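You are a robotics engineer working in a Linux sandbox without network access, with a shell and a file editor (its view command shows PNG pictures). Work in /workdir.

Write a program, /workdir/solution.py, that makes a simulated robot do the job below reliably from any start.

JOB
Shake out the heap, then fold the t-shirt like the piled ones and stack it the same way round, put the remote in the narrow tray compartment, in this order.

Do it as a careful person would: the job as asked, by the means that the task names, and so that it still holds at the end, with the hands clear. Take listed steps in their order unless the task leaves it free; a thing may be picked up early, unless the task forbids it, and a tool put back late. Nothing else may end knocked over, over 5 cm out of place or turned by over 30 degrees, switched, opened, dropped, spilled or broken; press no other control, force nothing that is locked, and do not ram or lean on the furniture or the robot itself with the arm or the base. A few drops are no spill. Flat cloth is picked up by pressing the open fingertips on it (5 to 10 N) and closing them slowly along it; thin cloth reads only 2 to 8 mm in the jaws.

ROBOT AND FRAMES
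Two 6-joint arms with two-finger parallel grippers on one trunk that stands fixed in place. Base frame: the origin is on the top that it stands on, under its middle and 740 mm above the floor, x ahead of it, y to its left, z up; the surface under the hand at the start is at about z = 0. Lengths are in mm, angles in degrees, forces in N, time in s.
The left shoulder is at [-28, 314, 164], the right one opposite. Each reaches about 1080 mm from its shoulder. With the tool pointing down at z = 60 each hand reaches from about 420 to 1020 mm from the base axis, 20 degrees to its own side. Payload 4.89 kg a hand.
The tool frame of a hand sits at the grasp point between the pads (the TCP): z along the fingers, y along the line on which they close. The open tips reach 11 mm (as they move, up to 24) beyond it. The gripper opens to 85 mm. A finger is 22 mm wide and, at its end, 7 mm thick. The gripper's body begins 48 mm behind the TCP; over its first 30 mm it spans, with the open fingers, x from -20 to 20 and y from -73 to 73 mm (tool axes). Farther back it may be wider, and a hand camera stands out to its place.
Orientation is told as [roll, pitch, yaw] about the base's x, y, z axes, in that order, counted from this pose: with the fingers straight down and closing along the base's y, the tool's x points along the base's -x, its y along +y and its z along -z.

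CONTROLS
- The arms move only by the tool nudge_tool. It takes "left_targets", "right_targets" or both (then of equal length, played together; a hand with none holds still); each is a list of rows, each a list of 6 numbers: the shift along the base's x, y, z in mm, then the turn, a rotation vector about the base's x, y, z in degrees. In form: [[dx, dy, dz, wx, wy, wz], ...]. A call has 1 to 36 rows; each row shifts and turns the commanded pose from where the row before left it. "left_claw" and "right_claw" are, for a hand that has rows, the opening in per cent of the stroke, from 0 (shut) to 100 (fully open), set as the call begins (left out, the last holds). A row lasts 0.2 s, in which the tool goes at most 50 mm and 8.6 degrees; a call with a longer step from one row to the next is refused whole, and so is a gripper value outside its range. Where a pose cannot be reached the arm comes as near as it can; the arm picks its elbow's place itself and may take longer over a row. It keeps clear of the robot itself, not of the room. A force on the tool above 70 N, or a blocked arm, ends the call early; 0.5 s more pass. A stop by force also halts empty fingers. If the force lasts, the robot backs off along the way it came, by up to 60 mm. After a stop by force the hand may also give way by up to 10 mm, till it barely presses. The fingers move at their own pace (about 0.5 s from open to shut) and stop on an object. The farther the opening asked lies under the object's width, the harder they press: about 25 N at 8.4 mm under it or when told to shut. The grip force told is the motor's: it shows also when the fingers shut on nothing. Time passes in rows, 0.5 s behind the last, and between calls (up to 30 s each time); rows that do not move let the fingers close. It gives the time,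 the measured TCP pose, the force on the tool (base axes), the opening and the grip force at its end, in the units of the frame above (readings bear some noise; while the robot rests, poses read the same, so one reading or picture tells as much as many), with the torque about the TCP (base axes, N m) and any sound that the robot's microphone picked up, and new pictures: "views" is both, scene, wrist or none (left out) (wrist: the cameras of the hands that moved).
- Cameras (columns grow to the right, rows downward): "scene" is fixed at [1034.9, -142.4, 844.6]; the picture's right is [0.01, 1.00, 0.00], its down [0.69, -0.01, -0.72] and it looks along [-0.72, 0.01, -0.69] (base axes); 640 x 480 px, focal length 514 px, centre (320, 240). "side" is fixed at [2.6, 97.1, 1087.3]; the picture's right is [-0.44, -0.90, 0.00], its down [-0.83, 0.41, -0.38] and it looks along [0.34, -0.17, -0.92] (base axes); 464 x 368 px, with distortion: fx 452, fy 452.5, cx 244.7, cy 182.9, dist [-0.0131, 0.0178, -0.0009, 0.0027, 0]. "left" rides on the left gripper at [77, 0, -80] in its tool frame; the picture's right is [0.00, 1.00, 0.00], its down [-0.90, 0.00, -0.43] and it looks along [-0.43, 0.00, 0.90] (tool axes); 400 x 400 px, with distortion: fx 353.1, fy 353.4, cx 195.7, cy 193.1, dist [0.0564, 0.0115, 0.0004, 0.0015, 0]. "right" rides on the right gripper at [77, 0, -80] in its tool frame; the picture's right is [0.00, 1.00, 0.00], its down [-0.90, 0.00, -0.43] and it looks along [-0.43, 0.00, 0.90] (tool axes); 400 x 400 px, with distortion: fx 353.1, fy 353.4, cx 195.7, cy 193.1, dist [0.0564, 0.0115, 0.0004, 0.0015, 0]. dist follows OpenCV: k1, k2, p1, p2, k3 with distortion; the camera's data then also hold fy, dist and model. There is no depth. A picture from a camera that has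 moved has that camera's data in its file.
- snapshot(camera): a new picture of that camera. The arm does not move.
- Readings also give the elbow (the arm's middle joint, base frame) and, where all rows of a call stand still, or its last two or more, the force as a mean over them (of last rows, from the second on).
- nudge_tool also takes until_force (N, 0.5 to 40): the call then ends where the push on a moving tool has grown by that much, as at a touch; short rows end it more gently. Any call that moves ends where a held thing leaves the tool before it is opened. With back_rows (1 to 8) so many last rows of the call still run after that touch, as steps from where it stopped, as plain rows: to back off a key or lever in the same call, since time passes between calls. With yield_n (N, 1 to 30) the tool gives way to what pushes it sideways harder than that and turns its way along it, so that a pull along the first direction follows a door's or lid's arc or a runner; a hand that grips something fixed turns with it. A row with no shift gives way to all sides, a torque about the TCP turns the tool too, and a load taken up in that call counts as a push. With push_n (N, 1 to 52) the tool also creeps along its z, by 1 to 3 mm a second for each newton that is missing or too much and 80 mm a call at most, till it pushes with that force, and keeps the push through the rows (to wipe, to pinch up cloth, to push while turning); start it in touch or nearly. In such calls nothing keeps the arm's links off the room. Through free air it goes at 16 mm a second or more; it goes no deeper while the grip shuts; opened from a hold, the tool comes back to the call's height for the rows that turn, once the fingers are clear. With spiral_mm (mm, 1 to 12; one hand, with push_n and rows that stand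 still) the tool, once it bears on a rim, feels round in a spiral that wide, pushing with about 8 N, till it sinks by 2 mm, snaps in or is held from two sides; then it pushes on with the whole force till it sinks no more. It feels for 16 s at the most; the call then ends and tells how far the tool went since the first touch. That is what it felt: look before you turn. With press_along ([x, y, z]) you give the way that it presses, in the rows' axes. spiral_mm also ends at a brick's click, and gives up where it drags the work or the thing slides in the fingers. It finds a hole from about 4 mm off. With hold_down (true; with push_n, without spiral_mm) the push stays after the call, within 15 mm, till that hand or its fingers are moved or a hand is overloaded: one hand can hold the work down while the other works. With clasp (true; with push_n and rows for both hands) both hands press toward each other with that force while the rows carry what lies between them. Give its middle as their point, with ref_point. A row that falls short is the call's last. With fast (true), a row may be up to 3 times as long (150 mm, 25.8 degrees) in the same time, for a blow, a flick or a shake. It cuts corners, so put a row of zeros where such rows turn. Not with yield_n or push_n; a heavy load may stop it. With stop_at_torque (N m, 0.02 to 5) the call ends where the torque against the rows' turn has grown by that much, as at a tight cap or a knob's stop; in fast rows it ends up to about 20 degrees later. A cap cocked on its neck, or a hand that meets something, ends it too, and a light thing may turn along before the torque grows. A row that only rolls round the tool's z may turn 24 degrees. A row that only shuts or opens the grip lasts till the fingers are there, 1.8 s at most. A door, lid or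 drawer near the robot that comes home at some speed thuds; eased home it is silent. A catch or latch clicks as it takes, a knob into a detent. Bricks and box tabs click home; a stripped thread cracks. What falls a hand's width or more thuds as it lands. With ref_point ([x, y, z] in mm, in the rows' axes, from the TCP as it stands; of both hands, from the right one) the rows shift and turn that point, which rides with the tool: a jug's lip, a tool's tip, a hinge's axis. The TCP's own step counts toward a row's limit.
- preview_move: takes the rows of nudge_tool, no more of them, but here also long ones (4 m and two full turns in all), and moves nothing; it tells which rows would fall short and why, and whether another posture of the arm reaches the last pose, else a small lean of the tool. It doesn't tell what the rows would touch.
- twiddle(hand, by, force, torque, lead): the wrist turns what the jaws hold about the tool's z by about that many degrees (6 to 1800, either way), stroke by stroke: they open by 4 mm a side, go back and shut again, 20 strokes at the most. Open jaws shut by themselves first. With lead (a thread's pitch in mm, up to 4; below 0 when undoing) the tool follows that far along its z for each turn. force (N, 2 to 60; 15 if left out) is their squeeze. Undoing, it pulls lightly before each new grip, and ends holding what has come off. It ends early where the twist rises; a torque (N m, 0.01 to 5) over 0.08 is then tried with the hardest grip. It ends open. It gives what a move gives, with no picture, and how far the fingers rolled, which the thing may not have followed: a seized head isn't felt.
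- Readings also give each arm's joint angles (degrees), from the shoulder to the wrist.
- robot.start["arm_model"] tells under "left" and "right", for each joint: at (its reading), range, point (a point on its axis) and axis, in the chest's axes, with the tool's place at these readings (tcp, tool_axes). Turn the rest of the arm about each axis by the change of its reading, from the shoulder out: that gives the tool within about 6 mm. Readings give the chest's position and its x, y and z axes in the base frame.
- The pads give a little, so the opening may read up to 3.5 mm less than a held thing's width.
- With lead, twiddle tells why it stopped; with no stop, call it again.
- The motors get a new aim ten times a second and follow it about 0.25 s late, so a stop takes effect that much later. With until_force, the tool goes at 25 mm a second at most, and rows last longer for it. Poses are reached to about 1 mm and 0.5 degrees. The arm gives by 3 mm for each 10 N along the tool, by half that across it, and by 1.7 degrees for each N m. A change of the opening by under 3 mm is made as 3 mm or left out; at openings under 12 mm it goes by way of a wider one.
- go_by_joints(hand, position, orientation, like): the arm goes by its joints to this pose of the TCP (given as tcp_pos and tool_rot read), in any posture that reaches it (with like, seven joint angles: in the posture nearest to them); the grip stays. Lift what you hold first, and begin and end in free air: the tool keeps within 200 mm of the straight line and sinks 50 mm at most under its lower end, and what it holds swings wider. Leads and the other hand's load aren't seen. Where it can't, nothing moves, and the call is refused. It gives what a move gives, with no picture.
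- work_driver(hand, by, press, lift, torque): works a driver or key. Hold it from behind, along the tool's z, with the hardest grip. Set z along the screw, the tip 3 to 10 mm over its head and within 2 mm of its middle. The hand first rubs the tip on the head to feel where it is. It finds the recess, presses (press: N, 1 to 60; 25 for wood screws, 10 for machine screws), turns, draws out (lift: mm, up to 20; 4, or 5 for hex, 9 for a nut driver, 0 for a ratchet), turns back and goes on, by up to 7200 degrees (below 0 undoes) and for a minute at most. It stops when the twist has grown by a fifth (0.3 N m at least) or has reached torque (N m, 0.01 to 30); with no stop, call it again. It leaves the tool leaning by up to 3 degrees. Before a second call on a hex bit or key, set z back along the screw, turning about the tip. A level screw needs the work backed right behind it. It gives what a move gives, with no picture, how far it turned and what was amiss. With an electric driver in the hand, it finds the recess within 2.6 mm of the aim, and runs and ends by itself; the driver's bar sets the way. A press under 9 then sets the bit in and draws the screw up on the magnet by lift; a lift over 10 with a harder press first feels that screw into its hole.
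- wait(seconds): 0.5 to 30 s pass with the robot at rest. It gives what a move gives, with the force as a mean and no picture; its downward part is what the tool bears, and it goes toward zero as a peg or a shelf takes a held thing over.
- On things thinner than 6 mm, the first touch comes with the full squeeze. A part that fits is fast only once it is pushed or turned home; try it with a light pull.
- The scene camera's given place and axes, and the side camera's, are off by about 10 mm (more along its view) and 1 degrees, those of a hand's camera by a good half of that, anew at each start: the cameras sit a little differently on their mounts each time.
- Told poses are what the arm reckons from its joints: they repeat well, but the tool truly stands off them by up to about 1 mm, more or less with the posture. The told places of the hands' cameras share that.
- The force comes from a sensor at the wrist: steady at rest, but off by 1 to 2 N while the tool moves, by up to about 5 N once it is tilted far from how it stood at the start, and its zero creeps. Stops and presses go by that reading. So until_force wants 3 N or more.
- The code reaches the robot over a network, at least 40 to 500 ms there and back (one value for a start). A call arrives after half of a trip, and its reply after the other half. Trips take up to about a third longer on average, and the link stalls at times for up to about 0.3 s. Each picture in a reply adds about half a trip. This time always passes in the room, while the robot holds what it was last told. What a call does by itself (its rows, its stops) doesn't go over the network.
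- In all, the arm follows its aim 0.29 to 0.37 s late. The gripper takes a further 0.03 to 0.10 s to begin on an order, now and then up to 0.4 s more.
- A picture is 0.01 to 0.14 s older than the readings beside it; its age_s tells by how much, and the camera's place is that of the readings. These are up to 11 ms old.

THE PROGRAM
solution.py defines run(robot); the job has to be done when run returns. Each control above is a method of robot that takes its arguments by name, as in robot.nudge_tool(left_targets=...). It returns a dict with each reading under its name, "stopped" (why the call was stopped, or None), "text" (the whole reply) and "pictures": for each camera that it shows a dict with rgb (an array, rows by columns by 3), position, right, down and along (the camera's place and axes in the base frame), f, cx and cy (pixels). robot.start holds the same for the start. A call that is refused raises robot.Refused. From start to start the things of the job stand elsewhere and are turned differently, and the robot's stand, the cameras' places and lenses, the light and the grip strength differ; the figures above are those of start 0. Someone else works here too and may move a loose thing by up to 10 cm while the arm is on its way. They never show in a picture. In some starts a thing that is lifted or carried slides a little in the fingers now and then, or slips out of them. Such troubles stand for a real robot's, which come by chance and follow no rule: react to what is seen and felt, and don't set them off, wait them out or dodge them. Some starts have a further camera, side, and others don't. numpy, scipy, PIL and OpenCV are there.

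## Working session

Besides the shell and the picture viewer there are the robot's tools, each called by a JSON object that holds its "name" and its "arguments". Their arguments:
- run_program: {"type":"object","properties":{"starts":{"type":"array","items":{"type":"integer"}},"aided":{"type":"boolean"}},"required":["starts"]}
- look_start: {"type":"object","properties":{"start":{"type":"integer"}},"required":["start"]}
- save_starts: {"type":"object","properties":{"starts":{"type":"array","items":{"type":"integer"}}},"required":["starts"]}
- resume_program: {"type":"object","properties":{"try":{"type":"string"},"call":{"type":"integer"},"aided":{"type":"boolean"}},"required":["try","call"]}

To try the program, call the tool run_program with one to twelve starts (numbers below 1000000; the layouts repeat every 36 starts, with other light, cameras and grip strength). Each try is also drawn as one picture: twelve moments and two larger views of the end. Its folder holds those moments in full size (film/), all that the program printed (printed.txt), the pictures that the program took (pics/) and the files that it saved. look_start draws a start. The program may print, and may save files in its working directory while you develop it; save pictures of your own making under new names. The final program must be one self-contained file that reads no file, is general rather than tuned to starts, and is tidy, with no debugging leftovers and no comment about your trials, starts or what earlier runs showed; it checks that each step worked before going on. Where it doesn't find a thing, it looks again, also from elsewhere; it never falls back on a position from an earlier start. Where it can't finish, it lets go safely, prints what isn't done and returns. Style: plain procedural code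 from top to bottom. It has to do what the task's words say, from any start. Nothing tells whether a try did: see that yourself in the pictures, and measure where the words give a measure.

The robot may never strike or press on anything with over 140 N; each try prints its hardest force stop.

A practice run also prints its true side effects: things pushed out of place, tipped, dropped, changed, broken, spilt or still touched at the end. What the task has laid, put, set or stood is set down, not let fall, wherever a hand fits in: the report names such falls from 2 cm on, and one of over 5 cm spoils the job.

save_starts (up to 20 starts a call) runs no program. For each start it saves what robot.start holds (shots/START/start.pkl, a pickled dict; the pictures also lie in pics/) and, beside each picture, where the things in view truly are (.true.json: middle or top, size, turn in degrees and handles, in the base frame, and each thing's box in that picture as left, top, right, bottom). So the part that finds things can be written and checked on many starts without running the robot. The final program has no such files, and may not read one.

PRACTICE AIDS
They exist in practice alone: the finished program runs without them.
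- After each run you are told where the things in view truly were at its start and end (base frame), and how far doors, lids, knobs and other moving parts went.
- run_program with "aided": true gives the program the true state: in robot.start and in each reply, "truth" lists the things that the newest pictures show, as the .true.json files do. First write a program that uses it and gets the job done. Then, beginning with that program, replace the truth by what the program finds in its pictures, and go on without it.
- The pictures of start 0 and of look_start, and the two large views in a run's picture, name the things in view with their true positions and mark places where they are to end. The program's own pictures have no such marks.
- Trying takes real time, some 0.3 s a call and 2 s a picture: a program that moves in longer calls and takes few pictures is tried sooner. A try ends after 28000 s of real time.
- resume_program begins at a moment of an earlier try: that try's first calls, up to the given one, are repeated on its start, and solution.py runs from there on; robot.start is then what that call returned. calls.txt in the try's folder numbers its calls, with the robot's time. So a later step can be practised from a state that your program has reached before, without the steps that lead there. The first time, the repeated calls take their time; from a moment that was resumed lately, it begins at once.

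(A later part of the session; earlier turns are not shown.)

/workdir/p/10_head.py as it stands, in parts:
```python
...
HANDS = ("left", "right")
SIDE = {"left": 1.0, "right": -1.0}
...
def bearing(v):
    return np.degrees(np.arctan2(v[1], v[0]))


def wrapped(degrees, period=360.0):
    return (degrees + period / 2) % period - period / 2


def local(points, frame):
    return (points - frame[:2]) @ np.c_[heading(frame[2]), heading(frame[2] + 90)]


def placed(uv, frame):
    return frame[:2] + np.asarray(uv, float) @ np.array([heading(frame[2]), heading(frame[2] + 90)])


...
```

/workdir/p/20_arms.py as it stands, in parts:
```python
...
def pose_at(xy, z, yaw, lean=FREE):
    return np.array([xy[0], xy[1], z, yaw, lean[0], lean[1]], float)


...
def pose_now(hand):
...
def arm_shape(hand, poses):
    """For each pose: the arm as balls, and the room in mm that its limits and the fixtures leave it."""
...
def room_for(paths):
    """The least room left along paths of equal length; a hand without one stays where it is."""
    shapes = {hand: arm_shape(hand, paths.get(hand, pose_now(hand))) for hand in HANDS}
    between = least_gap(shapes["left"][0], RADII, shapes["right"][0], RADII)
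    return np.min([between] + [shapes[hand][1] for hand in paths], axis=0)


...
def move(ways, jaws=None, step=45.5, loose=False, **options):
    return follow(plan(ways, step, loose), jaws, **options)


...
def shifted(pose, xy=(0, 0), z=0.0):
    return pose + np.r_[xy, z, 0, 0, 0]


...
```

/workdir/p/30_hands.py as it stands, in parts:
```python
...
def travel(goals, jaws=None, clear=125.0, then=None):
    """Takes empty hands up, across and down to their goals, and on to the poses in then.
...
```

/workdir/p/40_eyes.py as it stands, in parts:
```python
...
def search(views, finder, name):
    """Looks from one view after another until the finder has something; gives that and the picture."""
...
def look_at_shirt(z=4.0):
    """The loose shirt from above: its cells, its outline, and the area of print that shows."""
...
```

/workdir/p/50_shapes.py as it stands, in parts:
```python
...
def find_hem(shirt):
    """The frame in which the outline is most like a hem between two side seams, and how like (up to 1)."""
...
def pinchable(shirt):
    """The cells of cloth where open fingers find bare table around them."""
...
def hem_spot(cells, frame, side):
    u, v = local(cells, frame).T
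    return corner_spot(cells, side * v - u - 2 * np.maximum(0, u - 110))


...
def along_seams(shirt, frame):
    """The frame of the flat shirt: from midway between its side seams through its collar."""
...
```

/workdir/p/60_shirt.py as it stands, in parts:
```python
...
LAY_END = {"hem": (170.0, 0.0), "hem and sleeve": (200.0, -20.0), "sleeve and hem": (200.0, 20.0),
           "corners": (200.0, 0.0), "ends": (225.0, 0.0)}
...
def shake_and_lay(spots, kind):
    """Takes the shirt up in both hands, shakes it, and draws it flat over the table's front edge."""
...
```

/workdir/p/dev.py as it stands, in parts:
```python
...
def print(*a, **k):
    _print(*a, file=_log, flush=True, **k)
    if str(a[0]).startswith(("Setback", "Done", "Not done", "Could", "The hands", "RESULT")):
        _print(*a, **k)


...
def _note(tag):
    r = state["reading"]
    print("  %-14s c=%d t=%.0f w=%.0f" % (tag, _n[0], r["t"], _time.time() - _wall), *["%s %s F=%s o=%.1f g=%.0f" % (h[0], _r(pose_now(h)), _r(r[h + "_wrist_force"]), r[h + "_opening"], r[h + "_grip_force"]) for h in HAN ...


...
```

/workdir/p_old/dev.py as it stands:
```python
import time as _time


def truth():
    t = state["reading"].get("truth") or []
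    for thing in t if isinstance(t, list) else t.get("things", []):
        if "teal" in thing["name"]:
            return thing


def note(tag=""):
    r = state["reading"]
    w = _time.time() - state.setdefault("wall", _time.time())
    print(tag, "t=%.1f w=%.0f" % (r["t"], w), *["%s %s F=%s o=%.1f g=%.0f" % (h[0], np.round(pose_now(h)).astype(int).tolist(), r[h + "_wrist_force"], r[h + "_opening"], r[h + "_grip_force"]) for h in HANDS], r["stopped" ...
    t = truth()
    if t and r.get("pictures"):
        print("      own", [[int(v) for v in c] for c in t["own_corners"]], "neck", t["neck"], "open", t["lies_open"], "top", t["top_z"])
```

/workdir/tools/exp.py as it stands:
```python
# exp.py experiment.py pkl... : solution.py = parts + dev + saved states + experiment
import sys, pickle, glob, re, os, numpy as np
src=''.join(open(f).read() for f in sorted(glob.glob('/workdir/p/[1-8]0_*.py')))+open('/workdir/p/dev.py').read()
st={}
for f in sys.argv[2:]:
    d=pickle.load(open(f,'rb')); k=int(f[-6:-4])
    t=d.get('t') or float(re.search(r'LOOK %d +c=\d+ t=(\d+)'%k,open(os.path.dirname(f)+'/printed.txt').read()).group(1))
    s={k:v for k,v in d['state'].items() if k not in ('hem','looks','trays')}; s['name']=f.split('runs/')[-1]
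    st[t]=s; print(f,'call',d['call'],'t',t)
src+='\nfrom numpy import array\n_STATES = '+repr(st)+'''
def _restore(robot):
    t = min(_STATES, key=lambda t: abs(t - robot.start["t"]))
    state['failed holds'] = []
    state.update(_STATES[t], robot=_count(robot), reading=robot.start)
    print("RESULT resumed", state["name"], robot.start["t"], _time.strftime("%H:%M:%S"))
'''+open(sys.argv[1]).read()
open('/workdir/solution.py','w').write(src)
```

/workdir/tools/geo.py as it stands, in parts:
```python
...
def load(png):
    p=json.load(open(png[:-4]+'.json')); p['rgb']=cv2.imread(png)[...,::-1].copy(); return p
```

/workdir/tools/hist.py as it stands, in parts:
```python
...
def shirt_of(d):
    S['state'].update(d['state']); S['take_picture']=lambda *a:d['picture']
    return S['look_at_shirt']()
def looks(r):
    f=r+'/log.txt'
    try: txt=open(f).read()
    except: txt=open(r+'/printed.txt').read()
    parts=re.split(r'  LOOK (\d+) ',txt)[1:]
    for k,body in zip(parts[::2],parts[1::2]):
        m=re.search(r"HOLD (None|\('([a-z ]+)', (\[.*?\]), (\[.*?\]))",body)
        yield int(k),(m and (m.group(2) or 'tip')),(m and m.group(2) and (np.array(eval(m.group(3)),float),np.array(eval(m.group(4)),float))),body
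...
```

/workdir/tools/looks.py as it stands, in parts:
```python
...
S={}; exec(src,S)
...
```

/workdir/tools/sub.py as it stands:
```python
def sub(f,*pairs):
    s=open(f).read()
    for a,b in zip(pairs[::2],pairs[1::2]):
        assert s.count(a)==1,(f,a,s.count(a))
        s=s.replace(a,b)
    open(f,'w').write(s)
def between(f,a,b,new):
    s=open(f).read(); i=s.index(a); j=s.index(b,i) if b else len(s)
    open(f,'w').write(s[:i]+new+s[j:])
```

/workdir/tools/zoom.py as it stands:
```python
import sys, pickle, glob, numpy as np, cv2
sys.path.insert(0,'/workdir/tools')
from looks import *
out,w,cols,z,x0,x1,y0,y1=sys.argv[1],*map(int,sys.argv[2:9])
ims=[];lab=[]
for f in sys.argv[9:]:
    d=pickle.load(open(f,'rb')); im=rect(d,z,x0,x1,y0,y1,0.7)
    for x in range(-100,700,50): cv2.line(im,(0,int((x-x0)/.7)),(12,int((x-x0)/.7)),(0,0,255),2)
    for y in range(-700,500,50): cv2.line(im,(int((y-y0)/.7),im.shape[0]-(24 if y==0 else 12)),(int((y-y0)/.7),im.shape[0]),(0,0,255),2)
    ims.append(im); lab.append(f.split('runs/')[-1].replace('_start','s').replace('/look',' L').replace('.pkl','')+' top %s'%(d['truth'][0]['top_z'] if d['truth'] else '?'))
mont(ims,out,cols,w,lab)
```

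```bash
cd /workdir && cat > p/e15.py <<'E'

def uncurl(shirt, frame, stations, aside=112):
    u, v = local(shirt["outline"], frame).T
    ways = {}
    for hand in HANDS:
        edge = np.min(u, where=np.abs(v - SIDE[hand] * aside) < 12, initial=100)
        lean = placed((30, 0), frame) - frame[:2] if hand == "left" else placed((42, 8), frame) - frame[:2]
        ways[hand] = [pose_at(placed((edge + du, SIDE[hand] * aside), frame), z, frame[2], lean) for du, z in stations]
    travel({hand: shifted(ways[hand][0], z=40) for hand in HANDS}, dict.fromkeys(HANDS, 10.0))
    move({hand: ways[hand][:1] for hand in HANDS}, step=20)
    _note("down")
    move({hand: ways[hand][1:] for hand in HANDS}, step=15)
    _note("drawn")
    move({hand: [shifted(pose_now(hand), (10, 0), 60)] for hand in HANDS})


def run(robot):
    _restore(robot)
    shirt = look_at_shirt()
    frame, _ = find_hem(shirt)
    cells = pinchable(shirt)
    left, right = hem_spot(cells, frame, -1), hem_spot(cells, frame, 1)
    angle = 90 + wrapped(bearing(left - right) - 90)
    LAY_END["hem"] = (200.0, 0.0)
    shake_and_lay({"left": (left, angle, angle - 90), "right": (right, angle, angle - 90)}, "hem")
    for stations in (((62, 7), (15, 7), (-12, 18), (-38, 14)), ((24, 9), (-20, 6), (-38, 8))):
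        shirt = look_at_shirt()
        frame = along_seams(shirt, find_hem(shirt)[0])
        print("RESULT hem at", local(shirt["outline"], frame)[:, 0].min())
        if local(shirt["outline"], frame)[:, 0].min() < 8:
            break
        uncurl(shirt, frame, stations)
    else:
        shirt = look_at_shirt()
        frame = along_seams(shirt, find_hem(shirt)[0])
        print("RESULT hem at", local(shirt["outline"], frame)[:, 0].min())
    print("RESULT", _time.strftime("%H:%M:%S"))
E
python3 - <<'E'
import sys; sys.path.insert(0,'/workdir/tools')
from reach import *
for x in (165,200,260):
  for h,y,lean in (('left',-60,(30,0)),('right',-284,(42,8)),('right',-300,(42,8)),('right',-284,(42,20)),('right',-284,(50,10))):
    print(x,h,y,lean,np.round(arm_shape(h,np.array([pose_at((x,y),z,0,lean) for z in (7,50)]))[1]))
  print(room_for({'left':pose_at((x,-60),7,0,(30,0))[None],'right':pose_at((x,-284),7,0,(42,8))[None]}))
E
python3 tools/exp.py p/e15.py runs/020_start24/look05.pkl
```

```text
165 left -60 (30, 0) [81. 90.]
165 right -284 (42, 8) [48. 50.]
165 right -300 (42, 8) [40. 42.]
165 right -284 (42, 20) [60. 74.]
165 right -284 (50, 10) [53. 70.]
[47.71741264]
200 left -60 (30, 0) [81. 88.]
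200 right -284 (42, 8) [65. 79.]
200 right -300 (42, 8) [65. 75.]
200 right -284 (42, 20) [60. 80.]
200 right -284 (50, 10) [53. 79.]
[56.17618112]
260 left -60 (30, 0) [81. 87.]
260 right -284 (42, 8) [65. 79.]
260 right -300 (42, 8) [65. 79.]
260 right -284 (42, 20) [60. 80.]
260 right -284 (50, 10) [53. 79.]
[56.17618112]
runs/020_start24/look05.pkl call 85 t 198.3
```

```bash
cd /workdir && python3 - <<'E'
import sys; sys.path.insert(0,'/workdir/tools')
from sub import sub
sub('/workdir/p/e15.py','frame), z, frame[2], lean) for','frame), z + 11 * np.sin(np.radians(np.linalg.norm(lean))), frame[2], lean) for',
'(((62, 7), (15, 7), (-12, 18), (-38, 14)), ((24, 9), (-20, 6), (-38, 8)))','(((62, 4.5), (15, 4.5), (-12, 14), (-38, 10)), ((26, 5), (-20, 2), (-38, 3)))','(42, 8)','(42, 16)')
E
python3 tools/exp.py p/e15.py runs/020_start24/look05.pkl
```

```text
runs/020_start24/look05.pkl call 85 t 198.3
```

{"name": "resume_program", "arguments": {"try": "020_start24", "call": 85, "aided": true}}

```text
start 24: the program crashed; ended at 198 s after 0 calls; force stops 0; side effects: none; picture: runs/021_start24/film.png
truly, at the start (base frame, mm): teal t-shirt middle [353.0, -186.0, 32.0], its own corners (two of the hem, then the upper outer ends) [[268.0, -201.0, 2.0], [345.0, -182.0, 1.0], [401.0, -284.0, 1.0], [296.0, -112.0, 1.0]], the middle of its top edge [443.0, -213.0, 2.0], 20% lying open; remote middle [433.0, -506.0, 13.0], turned 67.0 degrees; narrow tray compartment top [459.0, 224.0, 4.0], turned 92.0 degrees; show tray middle [324.0, 219.0, 12.0], turned 92.0 degrees; folded t-shirt middle [290.0, 221.0, 35.0], turned 93.0 degrees
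truly, at the end (base frame, mm): teal t-shirt middle [380.0, -196.0, 2.0], its own corners (two of the hem, then the upper outer ends) [[466.0, 43.0, 2.0], [187.0, -15.0, 2.0], [194.0, -361.0, 4.0], [572.0, -226.0, -83.0]], the middle of its top edge [433.0, -381.0, 2.0], 89% lying open; remote middle [433.0, -506.0, 13.0], turned 67.0 degrees; narrow tray compartment top [459.0, 224.0, 4.0], turned 92.0 degrees; folded t-shirt middle [290.0, 221.0, 35.0], turned 93.0 degrees; show tray middle [324.0, 219.0, 12.0], turned 92.0 degrees; folded t-shirt middle [280.0, 217.0, 14.0], turned 91.0 degrees
Traceback (most recent call last):
  File "solution.py", line 1375, in <module>
     0.19039076])}, 'remote': array([ 433.31954956, -505.63311768,   67.38013458]), 'tray': array([324.32744151, 219.11800143,   2.01278734]), 'compartment': array([459.24414829, 223.85954448,   2.01278734]), 'pile': array([292.18783569, 220.43093872,   3.01278734]), 'pile size': array([226.00299072, 186.26850891]), 'print': array([[-15.34716969,  16.39835589],
                                                                                                                                                                                                                                                                                                                                       ~~~~~^^^^^^^^^^^^^^^^^^^^^^^^^^^^^^^
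TypeError: array() got an unexpected keyword argument 'shape'
```

```bash
cd /workdir && sed -i 's/^st={}/st={}; np.set_printoptions(threshold=10**7, precision=3)/' tools/exp.py && python3 tools/exp.py p/e15.py runs/020_start24/look05.pkl && python3 -c "exec(open('solution.py').read().replace('open(\"log.txt\", \"w\")','None'))"
```

```text
runs/020_start24/look05.pkl call 85 t 198.3
```

{"name": "resume_program", "arguments": {"try": "020_start24", "call": 85, "aided": true}}

```text
start 24: the program ran to its end; ended at 251 s after 23 calls; force stops 0; side effects: none; picture: runs/022_start24/film.png
truly, at the start (base frame, mm): teal t-shirt middle [353.0, -186.0, 32.0], its own corners (two of the hem, then the upper outer ends) [[268.0, -201.0, 2.0], [345.0, -182.0, 1.0], [401.0, -284.0, 1.0], [296.0, -112.0, 1.0]], the middle of its top edge [443.0, -213.0, 2.0], 20% lying open; remote middle [433.0, -506.0, 13.0], turned 67.0 degrees; narrow tray compartment top [459.0, 224.0, 4.0], turned 92.0 degrees; show tray middle [324.0, 219.0, 12.0], turned 92.0 degrees; folded t-shirt middle [290.0, 221.0, 35.0], turned 93.0 degrees
truly, at the end (base frame, mm): teal t-shirt middle [322.0, -185.0, 5.0], its own corners (two of the hem, then the upper outer ends) [[137.0, -303.0, 18.0], [119.0, -32.0, 11.0], [445.0, -16.0, 25.0], [422.0, -351.0, 15.0]], the middle of its top edge [516.0, -215.0, 2.0], 85% lying open; remote middle [433.0, -506.0, 13.0], turned 67.0 degrees; narrow tray compartment top [459.0, 224.0, 4.0], turned 92.0 degrees; folded t-shirt middle [290.0, 221.0, 35.0], turned 93.0 degrees; show tray middle [324.0, 219.0, 12.0], turned 92.0 degrees; folded t-shirt middle [280.0, 217.0, 14.0], turned 91.0 degrees
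RESULT resumed 020_start24/look05.pkl 198.3 15:56:18
RESULT hem at 12.201619300587
RESULT hem at -16.361536310178295
RESULT 16:00:21
```

```bash
cd /workdir && cat runs/022_start24/log.txt | cut -c1-200; python3 tools/zoom.py viz/a.png 640 3 4 80 620 -480 130 runs/022_start24/look0{1,2,3}.pkl
```

```text
RESULT resumed 020_start24/look05.pkl 198.3 15:56:18
  LOOK 1         c=2 t=200 w=5 | l [450, 470, 281, -20, 0, 0] F=[0, -1, 0] o=30.0 g=0 | r [451, -165, 458, 0, 25, 0] F=[1, -2, 0] o=84.7 g=0 | 
      own [[466, 43, 2], [187, -15, 2], [194, -361, 4], [572, -226, -83]] neck [433, -381, 2] open 0.89 top 22.0
      area 131520 print 4704
  pinch True     c=6 t=210 w=58 | l [200, -20, 2, 102, 0, 0] F=[2, 0, 5] o=2.5 g=43 | r [468, 36, 2, 102, 0, 0] F=[-1, -1, 11] o=2.5 g=43 | 
  slack 263      c=7 t=215 w=89 | l [450, -41, 447, 0, 0, 0] F=[0, -1, 0] o=2.5 g=43 | r [449, -303, 445, 0, 0, 0] F=[1, -1, 0] o=2.1 g=43 | 
  taut 283       c=9 t=218 w=103 | l [449, -31, 448, 0, 0, 0] F=[0, -1, 0] o=2.5 g=43 | r [450, -314, 445, 0, 0, 0] F=[0, 0, 0] o=2.1 g=43 | 
  release        c=11 t=226 w=151 | l [200, -31, 8, 0, 0, 0] F=[2, -2, 3] o=2.5 g=43 | r [200, -313, 10, 0, 26, 22] F=[2, -1, 8] o=2.1 g=42 | 
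  LOOK 2         c=15 t=235 w=198 | l [451, 469, 280, -20, 0, 0] F=[0, 0, 0] o=30.4 g=0 | r [451, -165, 458, 0, 25, 0] F=[0, -2, 1] o=85.1 g=0 | 
      own [[207, -312, 15], [204, -36, 33], [475, 3, 25], [502, -335, 14]] neck [571, -184, -10] open 0.85 top 38.0
      area 127776 print 0
      SEAMS [ 162.7 -168.7   -2.9] misfit 8.4 hem [[21, 132], [30, -137]] sleeves [213, 196] neck [[409, 5]]
RESULT hem at 12.201619300587
  down           c=17 t=240 w=211 | l [244, -61, 10, -3, 30, -1] F=[0, -2, 0] o=10.4 g=0 | r [236, -285, 12, -3, 43, 14] F=[0, -2, 2] o=9.1 g=0 | 
  drawn          c=18 t=243 w=228 | l [145, -56, 16, -3, 30, -2] F=[0, -2, 0] o=10.4 g=0 | r [137, -279, 18, -3, 43, 14] F=[1, -2, 2] o=9.1 g=0 | 
  LOOK 3         c=23 t=251 w=244 | l [450, 470, 281, -20, 0, 0] F=[0, -1, 0] o=10.4 g=0 | r [407, -195, 458, 0, 25, 0] F=[1, -2, 1] o=84.7 g=0 | 
      own [[137, -303, 18], [119, -32, 11], [445, -16, 25], [422, -351, 15]] neck [516, -215, 2] open 0.85 top 38.0
      area 128844 print 0
      SEAMS [ 112.1 -152.4   -8.8] misfit 6.9 hem [[15, 124], [57, -141]] sleeves [211, 197] neck [[409, 0]]
RESULT hem at -16.361536310178295
RESULT 16:00:21
```

View /workdir/viz/a.png

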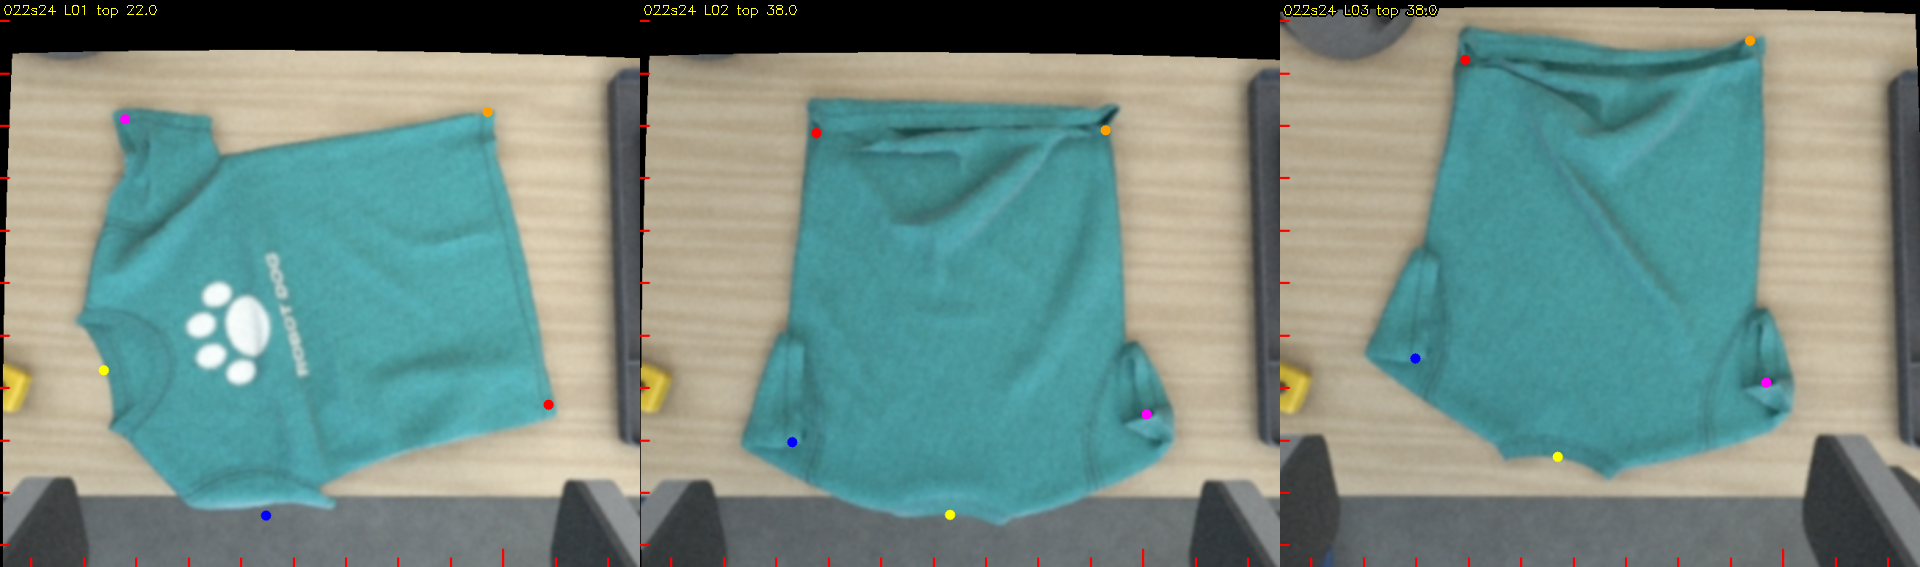

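```bash
cd /workdir && cat > tools/tops.py <<'E'
import sys,glob,pickle,re,numpy as np; sys.path.insert(0,'/workdir/tools')
import hist
from hist import S
for r in sys.argv[1:]:
    L=list(hist.looks(r))
    for i,(k,kind,sp,body) in enumerate(L):
        if 'FOLD SIDE 1' in body:
            T=[pickle.load(open(r+'/look%02d.pkl'%q[0],'rb'))['truth'] for q in L[i:i+4]]
            m=re.search(r"hem (\[\[.*?\]\]) sleeves (\[.*?\])",body)
            rest=''.join(q[3] for q in L[i:i+4]); 
            st=[t for f in sorted(glob.glob(r+'/tray*.pkl')+glob.glob(r+'/stack*.pkl')) for t in pickle.load(open(f,'rb'))['truth'] if 'own_corners' in t and t['centre'][1]>120]
            b=re.search(r'size (\[.*?\])',rest)
            print(r[5:].ljust(12),m and m.groups(),'tops',[t[0]['top_z'] for t in T],'cz',[t[0]['centre'][2] for t in T],b and b.group(1),'stack',st and (st[0]['top_z']-46,st[0]['centre'][2]-46))
E
python3 tools/tops.py runs/013_start* runs/016_start* runs/020_start*
```

```text
013_start0   None tops [35.0, 36.0, 50.0, 52.0] cz [5.0, 7.0, 10.0, 16.0] [406. 184.] stack (42.0, 17.0)
013_start1   None tops [43.0, 48.0, 46.0, 54.0] cz [6.0, 7.0, 10.0, 16.0] [409. 165.] stack (42.0, 17.0)
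013_start2   None tops [36.0, 40.0, 36.0, 48.0] cz [4.0, 6.0, 8.0, 15.0] [422. 166.] stack (40.0, 13.0)
013_start3   None tops [31.0, 48.0, 50.0, 50.0] cz [5.0, 8.0, 10.0, 10.0] [427. 169.] stack []
013_start5   None tops [32.0, 43.0, 51.0, 51.0] cz [5.0, 7.0, 10.0, 10.0] [418. 198.] stack []
013_start7   None tops [23.0, 36.0, 43.0, 63.0] cz [4.0, 6.0, 9.0, 16.0] [405. 158.] stack (36.0, 15.0)
013_start8   None tops [39.0, 36.0, 29.0, 35.0] cz [4.0, 4.0, 4.0, 6.0] None stack (44.0, 16.0)
016_start12  ('[[1, 147], [-2, -137]]', '[216, 196]') tops [24.0, 28.0, 31.0, 41.0] cz [4.0, 5.0, 7.0, 13.0] [234, 183] stack (38.0, 14.0)
016_start14  ('[[4, 150], [-7, -134]]', '[195, 235]') tops [21.0, 29.0, 43.0, 44.0] cz [3.0, 5.0, 7.0, 13.0] [230, 186] stack (34.0, 12.0)
016_start16  ('[[4, 152], [-5, -143]]', '[198, 237]') tops [28.0, 25.0, 36.0, 39.0] cz [3.0, 5.0, 7.0, 14.0] [235, 180] stack (37.0, 14.0)
016_start17  ('[[2, 140], [-4, -142]]', '[205, 238]') tops [26.0, 27.0, 46.0, 58.0] cz [3.0, 5.0, 8.0, 15.0] [228, 177] stack (41.0, 14.0)
016_start18  ('[[10, 141], [6, -143]]', '[199, 215]') tops [26.0, 37.0, 37.0, 54.0] cz [4.0, 5.0, 8.0, 13.0] [220, 200] stack (38.0, 15.0)
016_start20  ('[[4, 150], [-2, -139]]', '[237, 243]') tops [21.0, 28.0, 29.0, 52.0] cz [3.0, 5.0, 7.0, 13.0] [222, 186] stack (38.0, 13.0)
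016_start21  ('[[11, 150], [-6, -136]]', '[188, 242]') tops [21.0, 27.0, 28.0, 43.0] cz [3.0, 5.0, 7.0, 13.0] [226, 190] stack (46.0, 14.0)
020_start24  ('[[4, 128], [8, -152]]', '[196, 188]') tops [23.0, 29.0, 32.0, 46.0] cz [4.0, 6.0, 8.0, 14.0] [228, 180] stack (44.0, 18.0)
020_start25  ('[[17, 136], [3, -141]]', '[191, 243]') tops [19.0, 27.0, 36.0, 43.0] cz [3.0, 5.0, 8.0, 13.0] [235, 181] stack (38.0, 16.0)
020_start26  ('[[4, 146], [-2, -138]]', '[183, 240]') tops [21.0, 25.0, 30.0, 47.0] cz [3.0, 5.0, 7.0, 14.0] [224, 182] stack (36.0, 16.0)
020_start27  ('[[6, 140], [7, -136]]', '[240, 182]') tops [21.0, 28.0, 29.0, 52.0] cz [3.0, 5.0, 7.0, 13.0] [233, 185] stack (39.0, 16.0)
020_start27  ('[[16, 135], [11, -124]]', '[185, 179]') tops [24.0, 36.0, 35.0, 50.0] cz [5.0, 5.0, 8.0, 14.0] None stack (39.0, 16.0)
020_start28  ('[[13, 144], [1, -134]]', '[176, 245]') tops [23.0, 36.0, 36.0, 46.0] cz [3.0, 5.0, 7.0, 13.0] [227, 192] stack (33.0, 13.0)
020_start29  ('[[5, 151], [-3, -142]]', '[211, 191]') tops [22.0, 25.0, 33.0, 43.0] cz [4.0, 5.0, 7.0, 14.0] [232, 181] stack (39.0, 15.0)
020_start30  ('[[25, 153], [7, -134]]', '[193, 202]') tops [25.0, 38.0, 38.0, 47.0] cz [3.0, 5.0, 8.0, 13.0] [231, 192] stack (35.0, 14.0)
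020_start33  ('[[-3, 136], [1, -138]]', '[217, 175]') tops [38.0, 38.0, 32.0, 45.0] cz [4.0, 6.0, 7.0, 12.0] [219, 193] stack (38.0, 15.0)
020_start34  ('[[8, 147], [-4, -140]]', '[188, 245]') tops [22.0, 26.0, 31.0, 46.0] cz [3.0, 5.0, 7.0, 13.0] [223, 206] stack (40.0, 14.0)
020_start35  ('[[9, 146], [10, -139]]', '[201, 190]') tops [26.0, 37.0, 37.0, 47.0] cz [3.0, 5.0, 8.0, 14.0] [231, 177] stack (39.0, 16.0)
```

```bash
cd /workdir && f=""; for s in 34:05 28:08 33:09 27:07 26:05; do r=${s%:*}; k=$((10#${s#*:})); for i in 0 1 2 3; do f="$f runs/020_start$r/look$(printf %02d $((k+i))).pkl"; done; done; python3 tools/zoom.py viz/a.png 390 4 8 130 610 -440 90 $f; for s in 34 28 33 27 26; do grep -E "CREASES|BUNDLE" runs/020_start$s/log.txt | head -3 | cut -c1-150; done
```

```text
      CREASES [ 163.  -164.1    3.2] [[86, 96]] end -17 neck [[408, 2]]
      CREASES [ 160.  -183.5    5. ] [[92, 107], [78, 93]] end -12 neck [[409, 2]]
      BUNDLE [ 154.6 -185.2    4.8] size [223, 206] [[102, 110], [82, 91]] neck [[409, 2]]
      CREASES [ 163.6 -190.4    4. ] [[90, 100]] end -8 neck [[408, -4]]
      CREASES [ 162.3 -215.4    6.4] [[99, 109], [72, 82]] end -4 neck [[408, 1]]
      BUNDLE [ 160.9 -204.4    3.8] size [227, 192] [[105, 108], [79, 82]] neck [[408, -1]]
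      CREASES [ 161.8 -171.3   -3.4] [[81, 91]] end -20 neck [[408, 4]]
      CREASES [ 158.  -182.3   -3.1] [[82, 89], [92, 100]] end -14 neck [[408, 5]]
      BUNDLE [ 150.3 -173.9   -3.8] size [219, 193] [[88, 88], [101, 102]] neck [[407, 3]]
      CREASES [ 163.  -162.5   -1.4] [[83, 93]] end -9 neck [[409, -1]]
      CREASES [ 158.8 -173.7   -2.6] [[84, 93], [81, 91]] end -1 neck [[414, -2]]
      BUNDLE [ 159.3 -175.7   -2.7] size [233, 185] [[91, 94], [86, 89]] neck [[408, -1]]
      CREASES [ 162.  -168.3    1.1] [[86, 96]] end -18 neck [[406, 2]]
      CREASES [ 157.7 -186.5    2.3] [[91, 100], [77, 86]] end -15 neck [[408, 2]]
      BUNDLE [ 148.1 -176.4    0.4] size [224, 182] [[95, 95], [86, 85]] neck [[406, 1]]
```

View /workdir/viz/a.png

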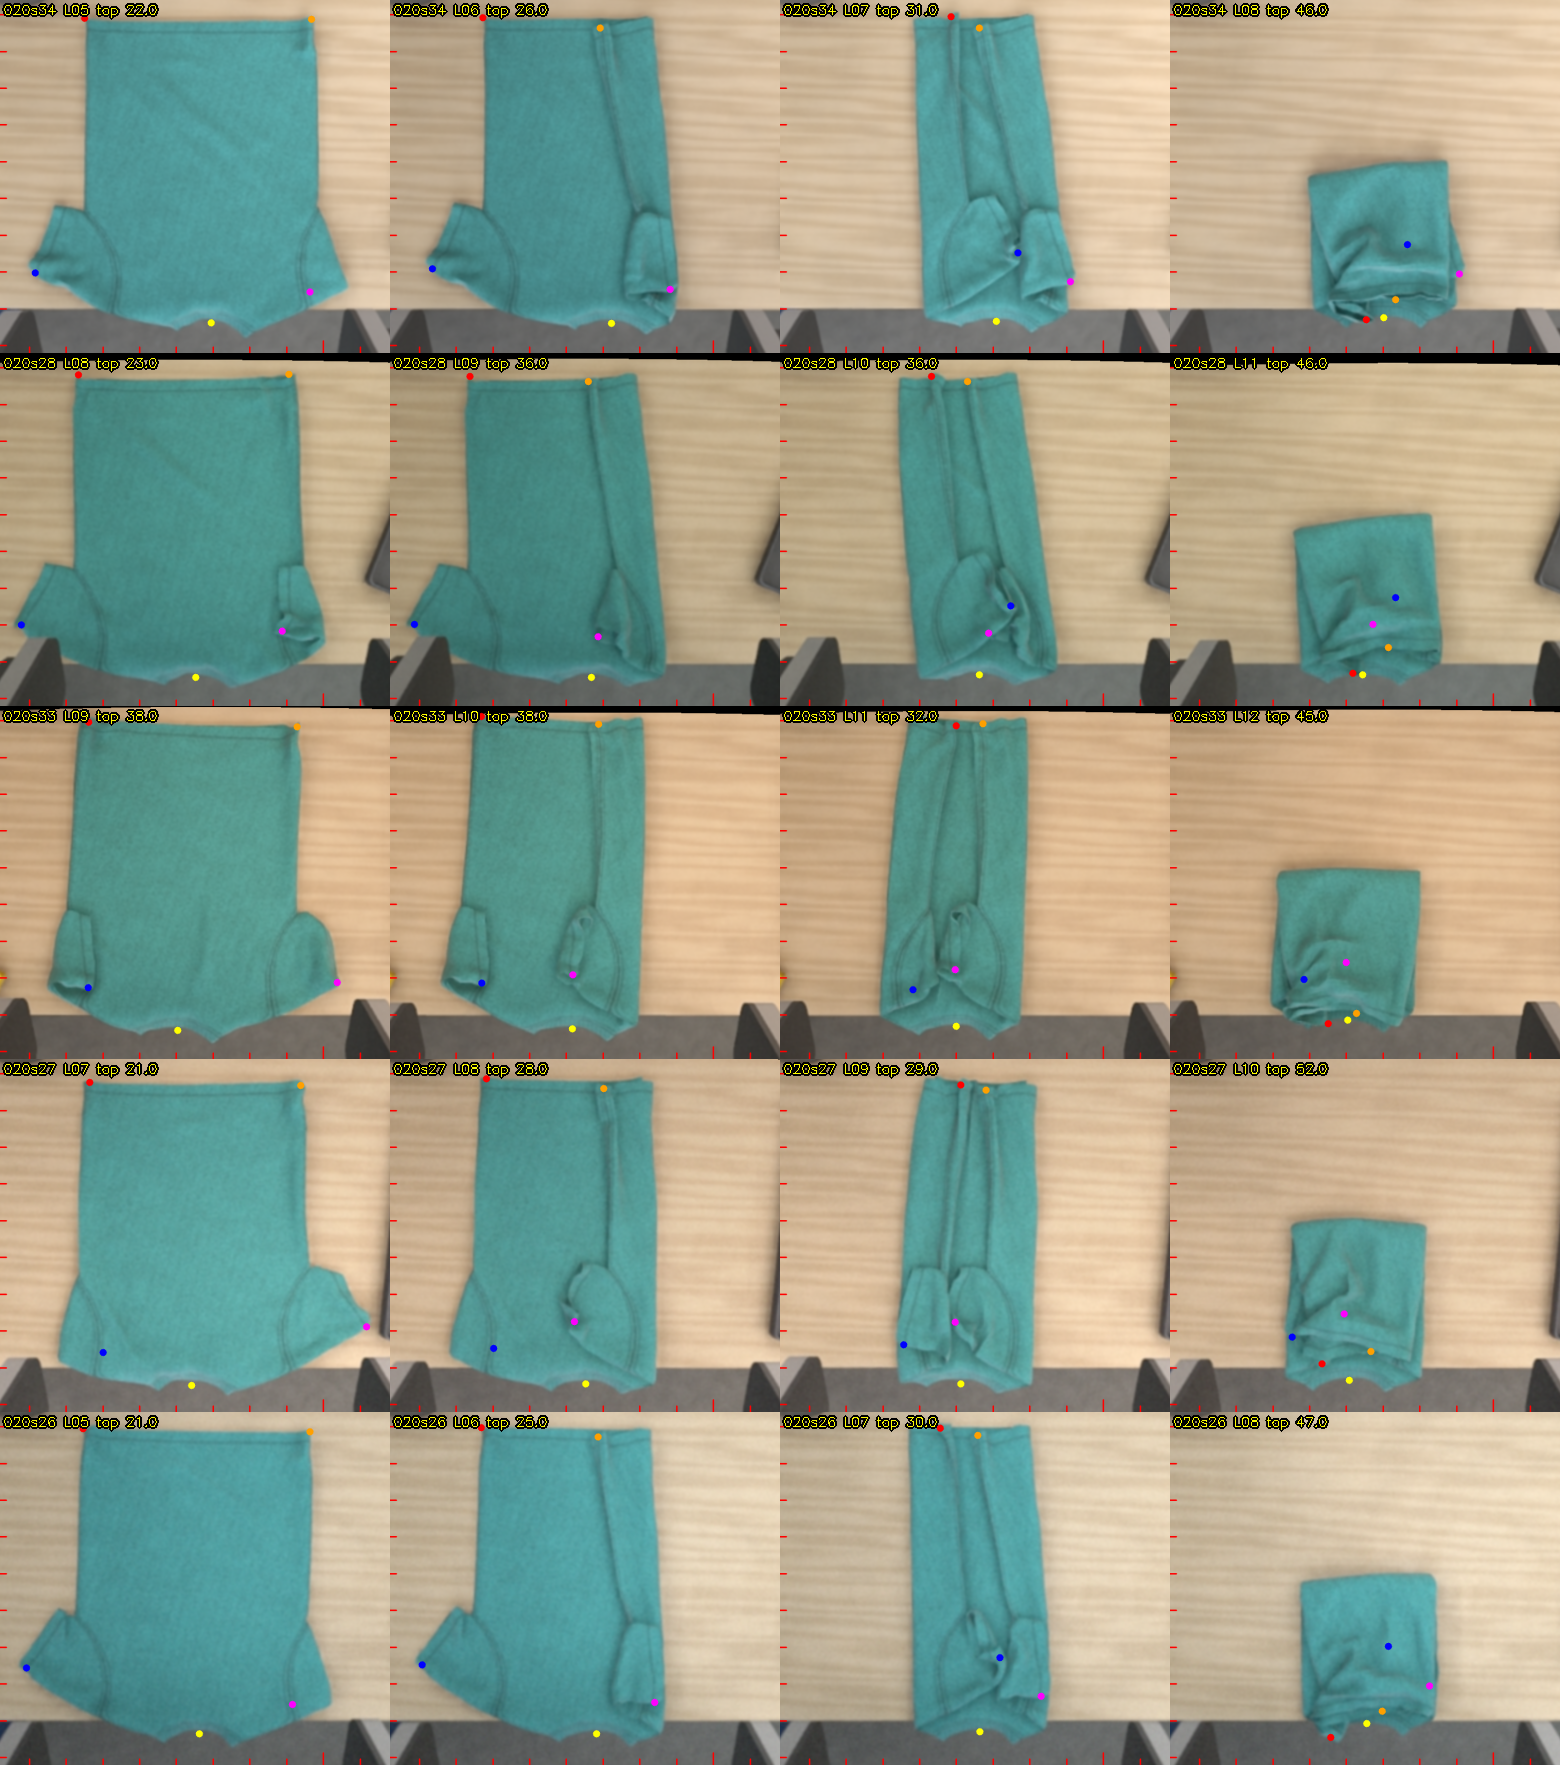

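```bash
cd /workdir && cat > tools/crease.py <<'E'
import sys,glob,pickle,re,numpy as np; sys.path.insert(0,'/workdir/tools')
import hist
from hist import S
st=S['state']; rows=[]
for r in sys.argv[1:]:
    L=list(hist.looks(r))
    for i,(k,kind,sp,body) in enumerate(L):
        if 'FOLD SIDE 1' not in body: continue
        try:
            sh=[hist.shirt_of(pickle.load(open(r+'/look%02d.pkl'%q[0],'rb'))) for q in L[i:i+3]]
        except Exception as e: continue
        fr=[np.array([float(x) for x in re.search(r'(?:SEAMS|CREASES) \[(.*?)\]',q[3]).group(1).split()]) for q in L[i:i+3]]
        b=re.search(r'BUNDLE.*size (\[.*?\]) (\[\[.*?\]\])',L[i+3][3])
        out=[]
        for j,side in enumerate((1,-1)):
            P=lambda tag:np.array([eval(x)[:2] for x in re.findall(r'\| [lr] (\[.*?\])',re.search(tag+r'.*',L[i+j][3]).group(0))],float)
            a=S['local'](P('pinch True'),fr[j]); e=S['local'](P('  release'),fr[j]); o=np.argsort(a[:,0]); a,e=a[o],e[o]
            mir=side*(a[:,1]+e[:,1])/2
            # width measured from the collar/print axis is not known; use the true neck and the strip's own edges
            edge=S['edge_line'](sh[2],fr[2],side,10,320)
            out.append((side*a[1,1],*mir,*edge, eval(b.group(2))[j][1] if b else np.nan))
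        print(r[5:].ljust(12),*[np.round(o).astype(int) for o in out],b and b.group(1),'hem width %.0f'%(out[0][3]+out[1][3]),'mirror %.0f'%(out[0][1]+out[1][1])); rows.append(out)
rows=np.array(rows)
for j in (0,1):
    x=rows[:,j]; ok=np.isfinite(x[:,5]); x=x[ok]
    p=np.polyfit(x[:,0]-200,x[:,2]-x[:,5],1); print('side',j,'allowance needed = %.2f*(v-200)+%.1f'%tuple(p),'sd',np.std(x[:,2]-x[:,5]-np.polyval(p,x[:,0]-200)))
print('hem: mirror - width', np.mean(rows[:,:,1].sum(1)-rows[:,:,3].sum(1))/2, np.std(rows[:,:,1].sum(1)-rows[:,:,3].sum(1))/2)
E
python3 tools/crease.py runs/016_start* runs/020_start* 2>&1 | grep -v Warn
```

```text
  print(r[5:].ljust(12),*[np.round(o).astype(int) for o in out],b and b.group(1),'hem width %.0f'%(out[0][3]+out[1][3]),'mirror %.0f'%(out[0][1]+out[1][1])); rows.append(out)
016_start12  [203 100 110  83  91  94] [188 100 111  85  91  85] [234, 183] hem width 168 mirror 200
016_start14  [184 100 110  93  98  92] [227 101 110  75  82  79] [230, 186] hem width 168 mirror 201
016_start16  [185 102 111  90  92  85] [232 103 112  78  86  85] [235, 180] hem width 167 mirror 205
016_start17  [193 101 111  90  94  85] [235 101 112  72  76  76] [228, 177] hem width 162 mirror 202
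016_start18  [188 101 111  95 110 103] [206  98 106  84  87  96] [220, 200] hem width 179 mirror 199
016_start20  [225 101 110  76  86  81] [235 102 113  92  97 102] [222, 186] hem width 168 mirror 203
016_start21  [175  99 109  88  99  92] [232 100 110  81  92  91] [226, 190] hem width 170 mirror 200
020_start24  [184  94 111  81  95  90] [183  94 111  73  86  86] [228, 180] hem width 154 mirror 187
020_start25  [178  95 112  78  98  94] [236  94 113  68  83  85] [235, 181] hem width 146 mirror 189
020_start26  [172  93 111  87 101  95] [229  93 110  78  85  85] [224, 182] hem width 165 mirror 186
020_start27  [217  93 110  81  93  94] [176  93 111  76  92  89] [233, 185] hem width 158 mirror 187
020_start27  [                 172                   93                  110
                   84                  109 -9223372036854775808] [                 167                   88                  105
                   82                  104 -9223372036854775808] None hem width 166 mirror 181
020_start28  [165  94 111  97 108 108] [235  92 109  68  83  82] [227, 192] hem width 165 mirror 185
020_start29  [198  93 111  82  98  93] [187  93 111  69  86  87] [232, 181] hem width 151 mirror 186
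020_start30  [182  94 111  88 103  96] [190  93 111  71  88  91] [231, 192] hem width 159 mirror 187
020_start33  [205  92 110  79  89  88] [165  92 111  88 102 102] [219, 193] hem width 168 mirror 184
020_start34  [176  93 111  89 106 110] [231  92 109  74  91  91] [223, 206] hem width 163 mirror 185
020_start35  [189  93 111  85 105  98] [186  92 110  64  74  78] [231, 177] hem width 149 mirror 186
side 0 allowance needed = 0.25*(v-200)+19.3 sd 6.108931796538814
side 1 allowance needed = 0.06*(v-200)+22.2 sd 7.303297512676937
hem: mirror - width 14.589440892615364 4.057506466765739
```

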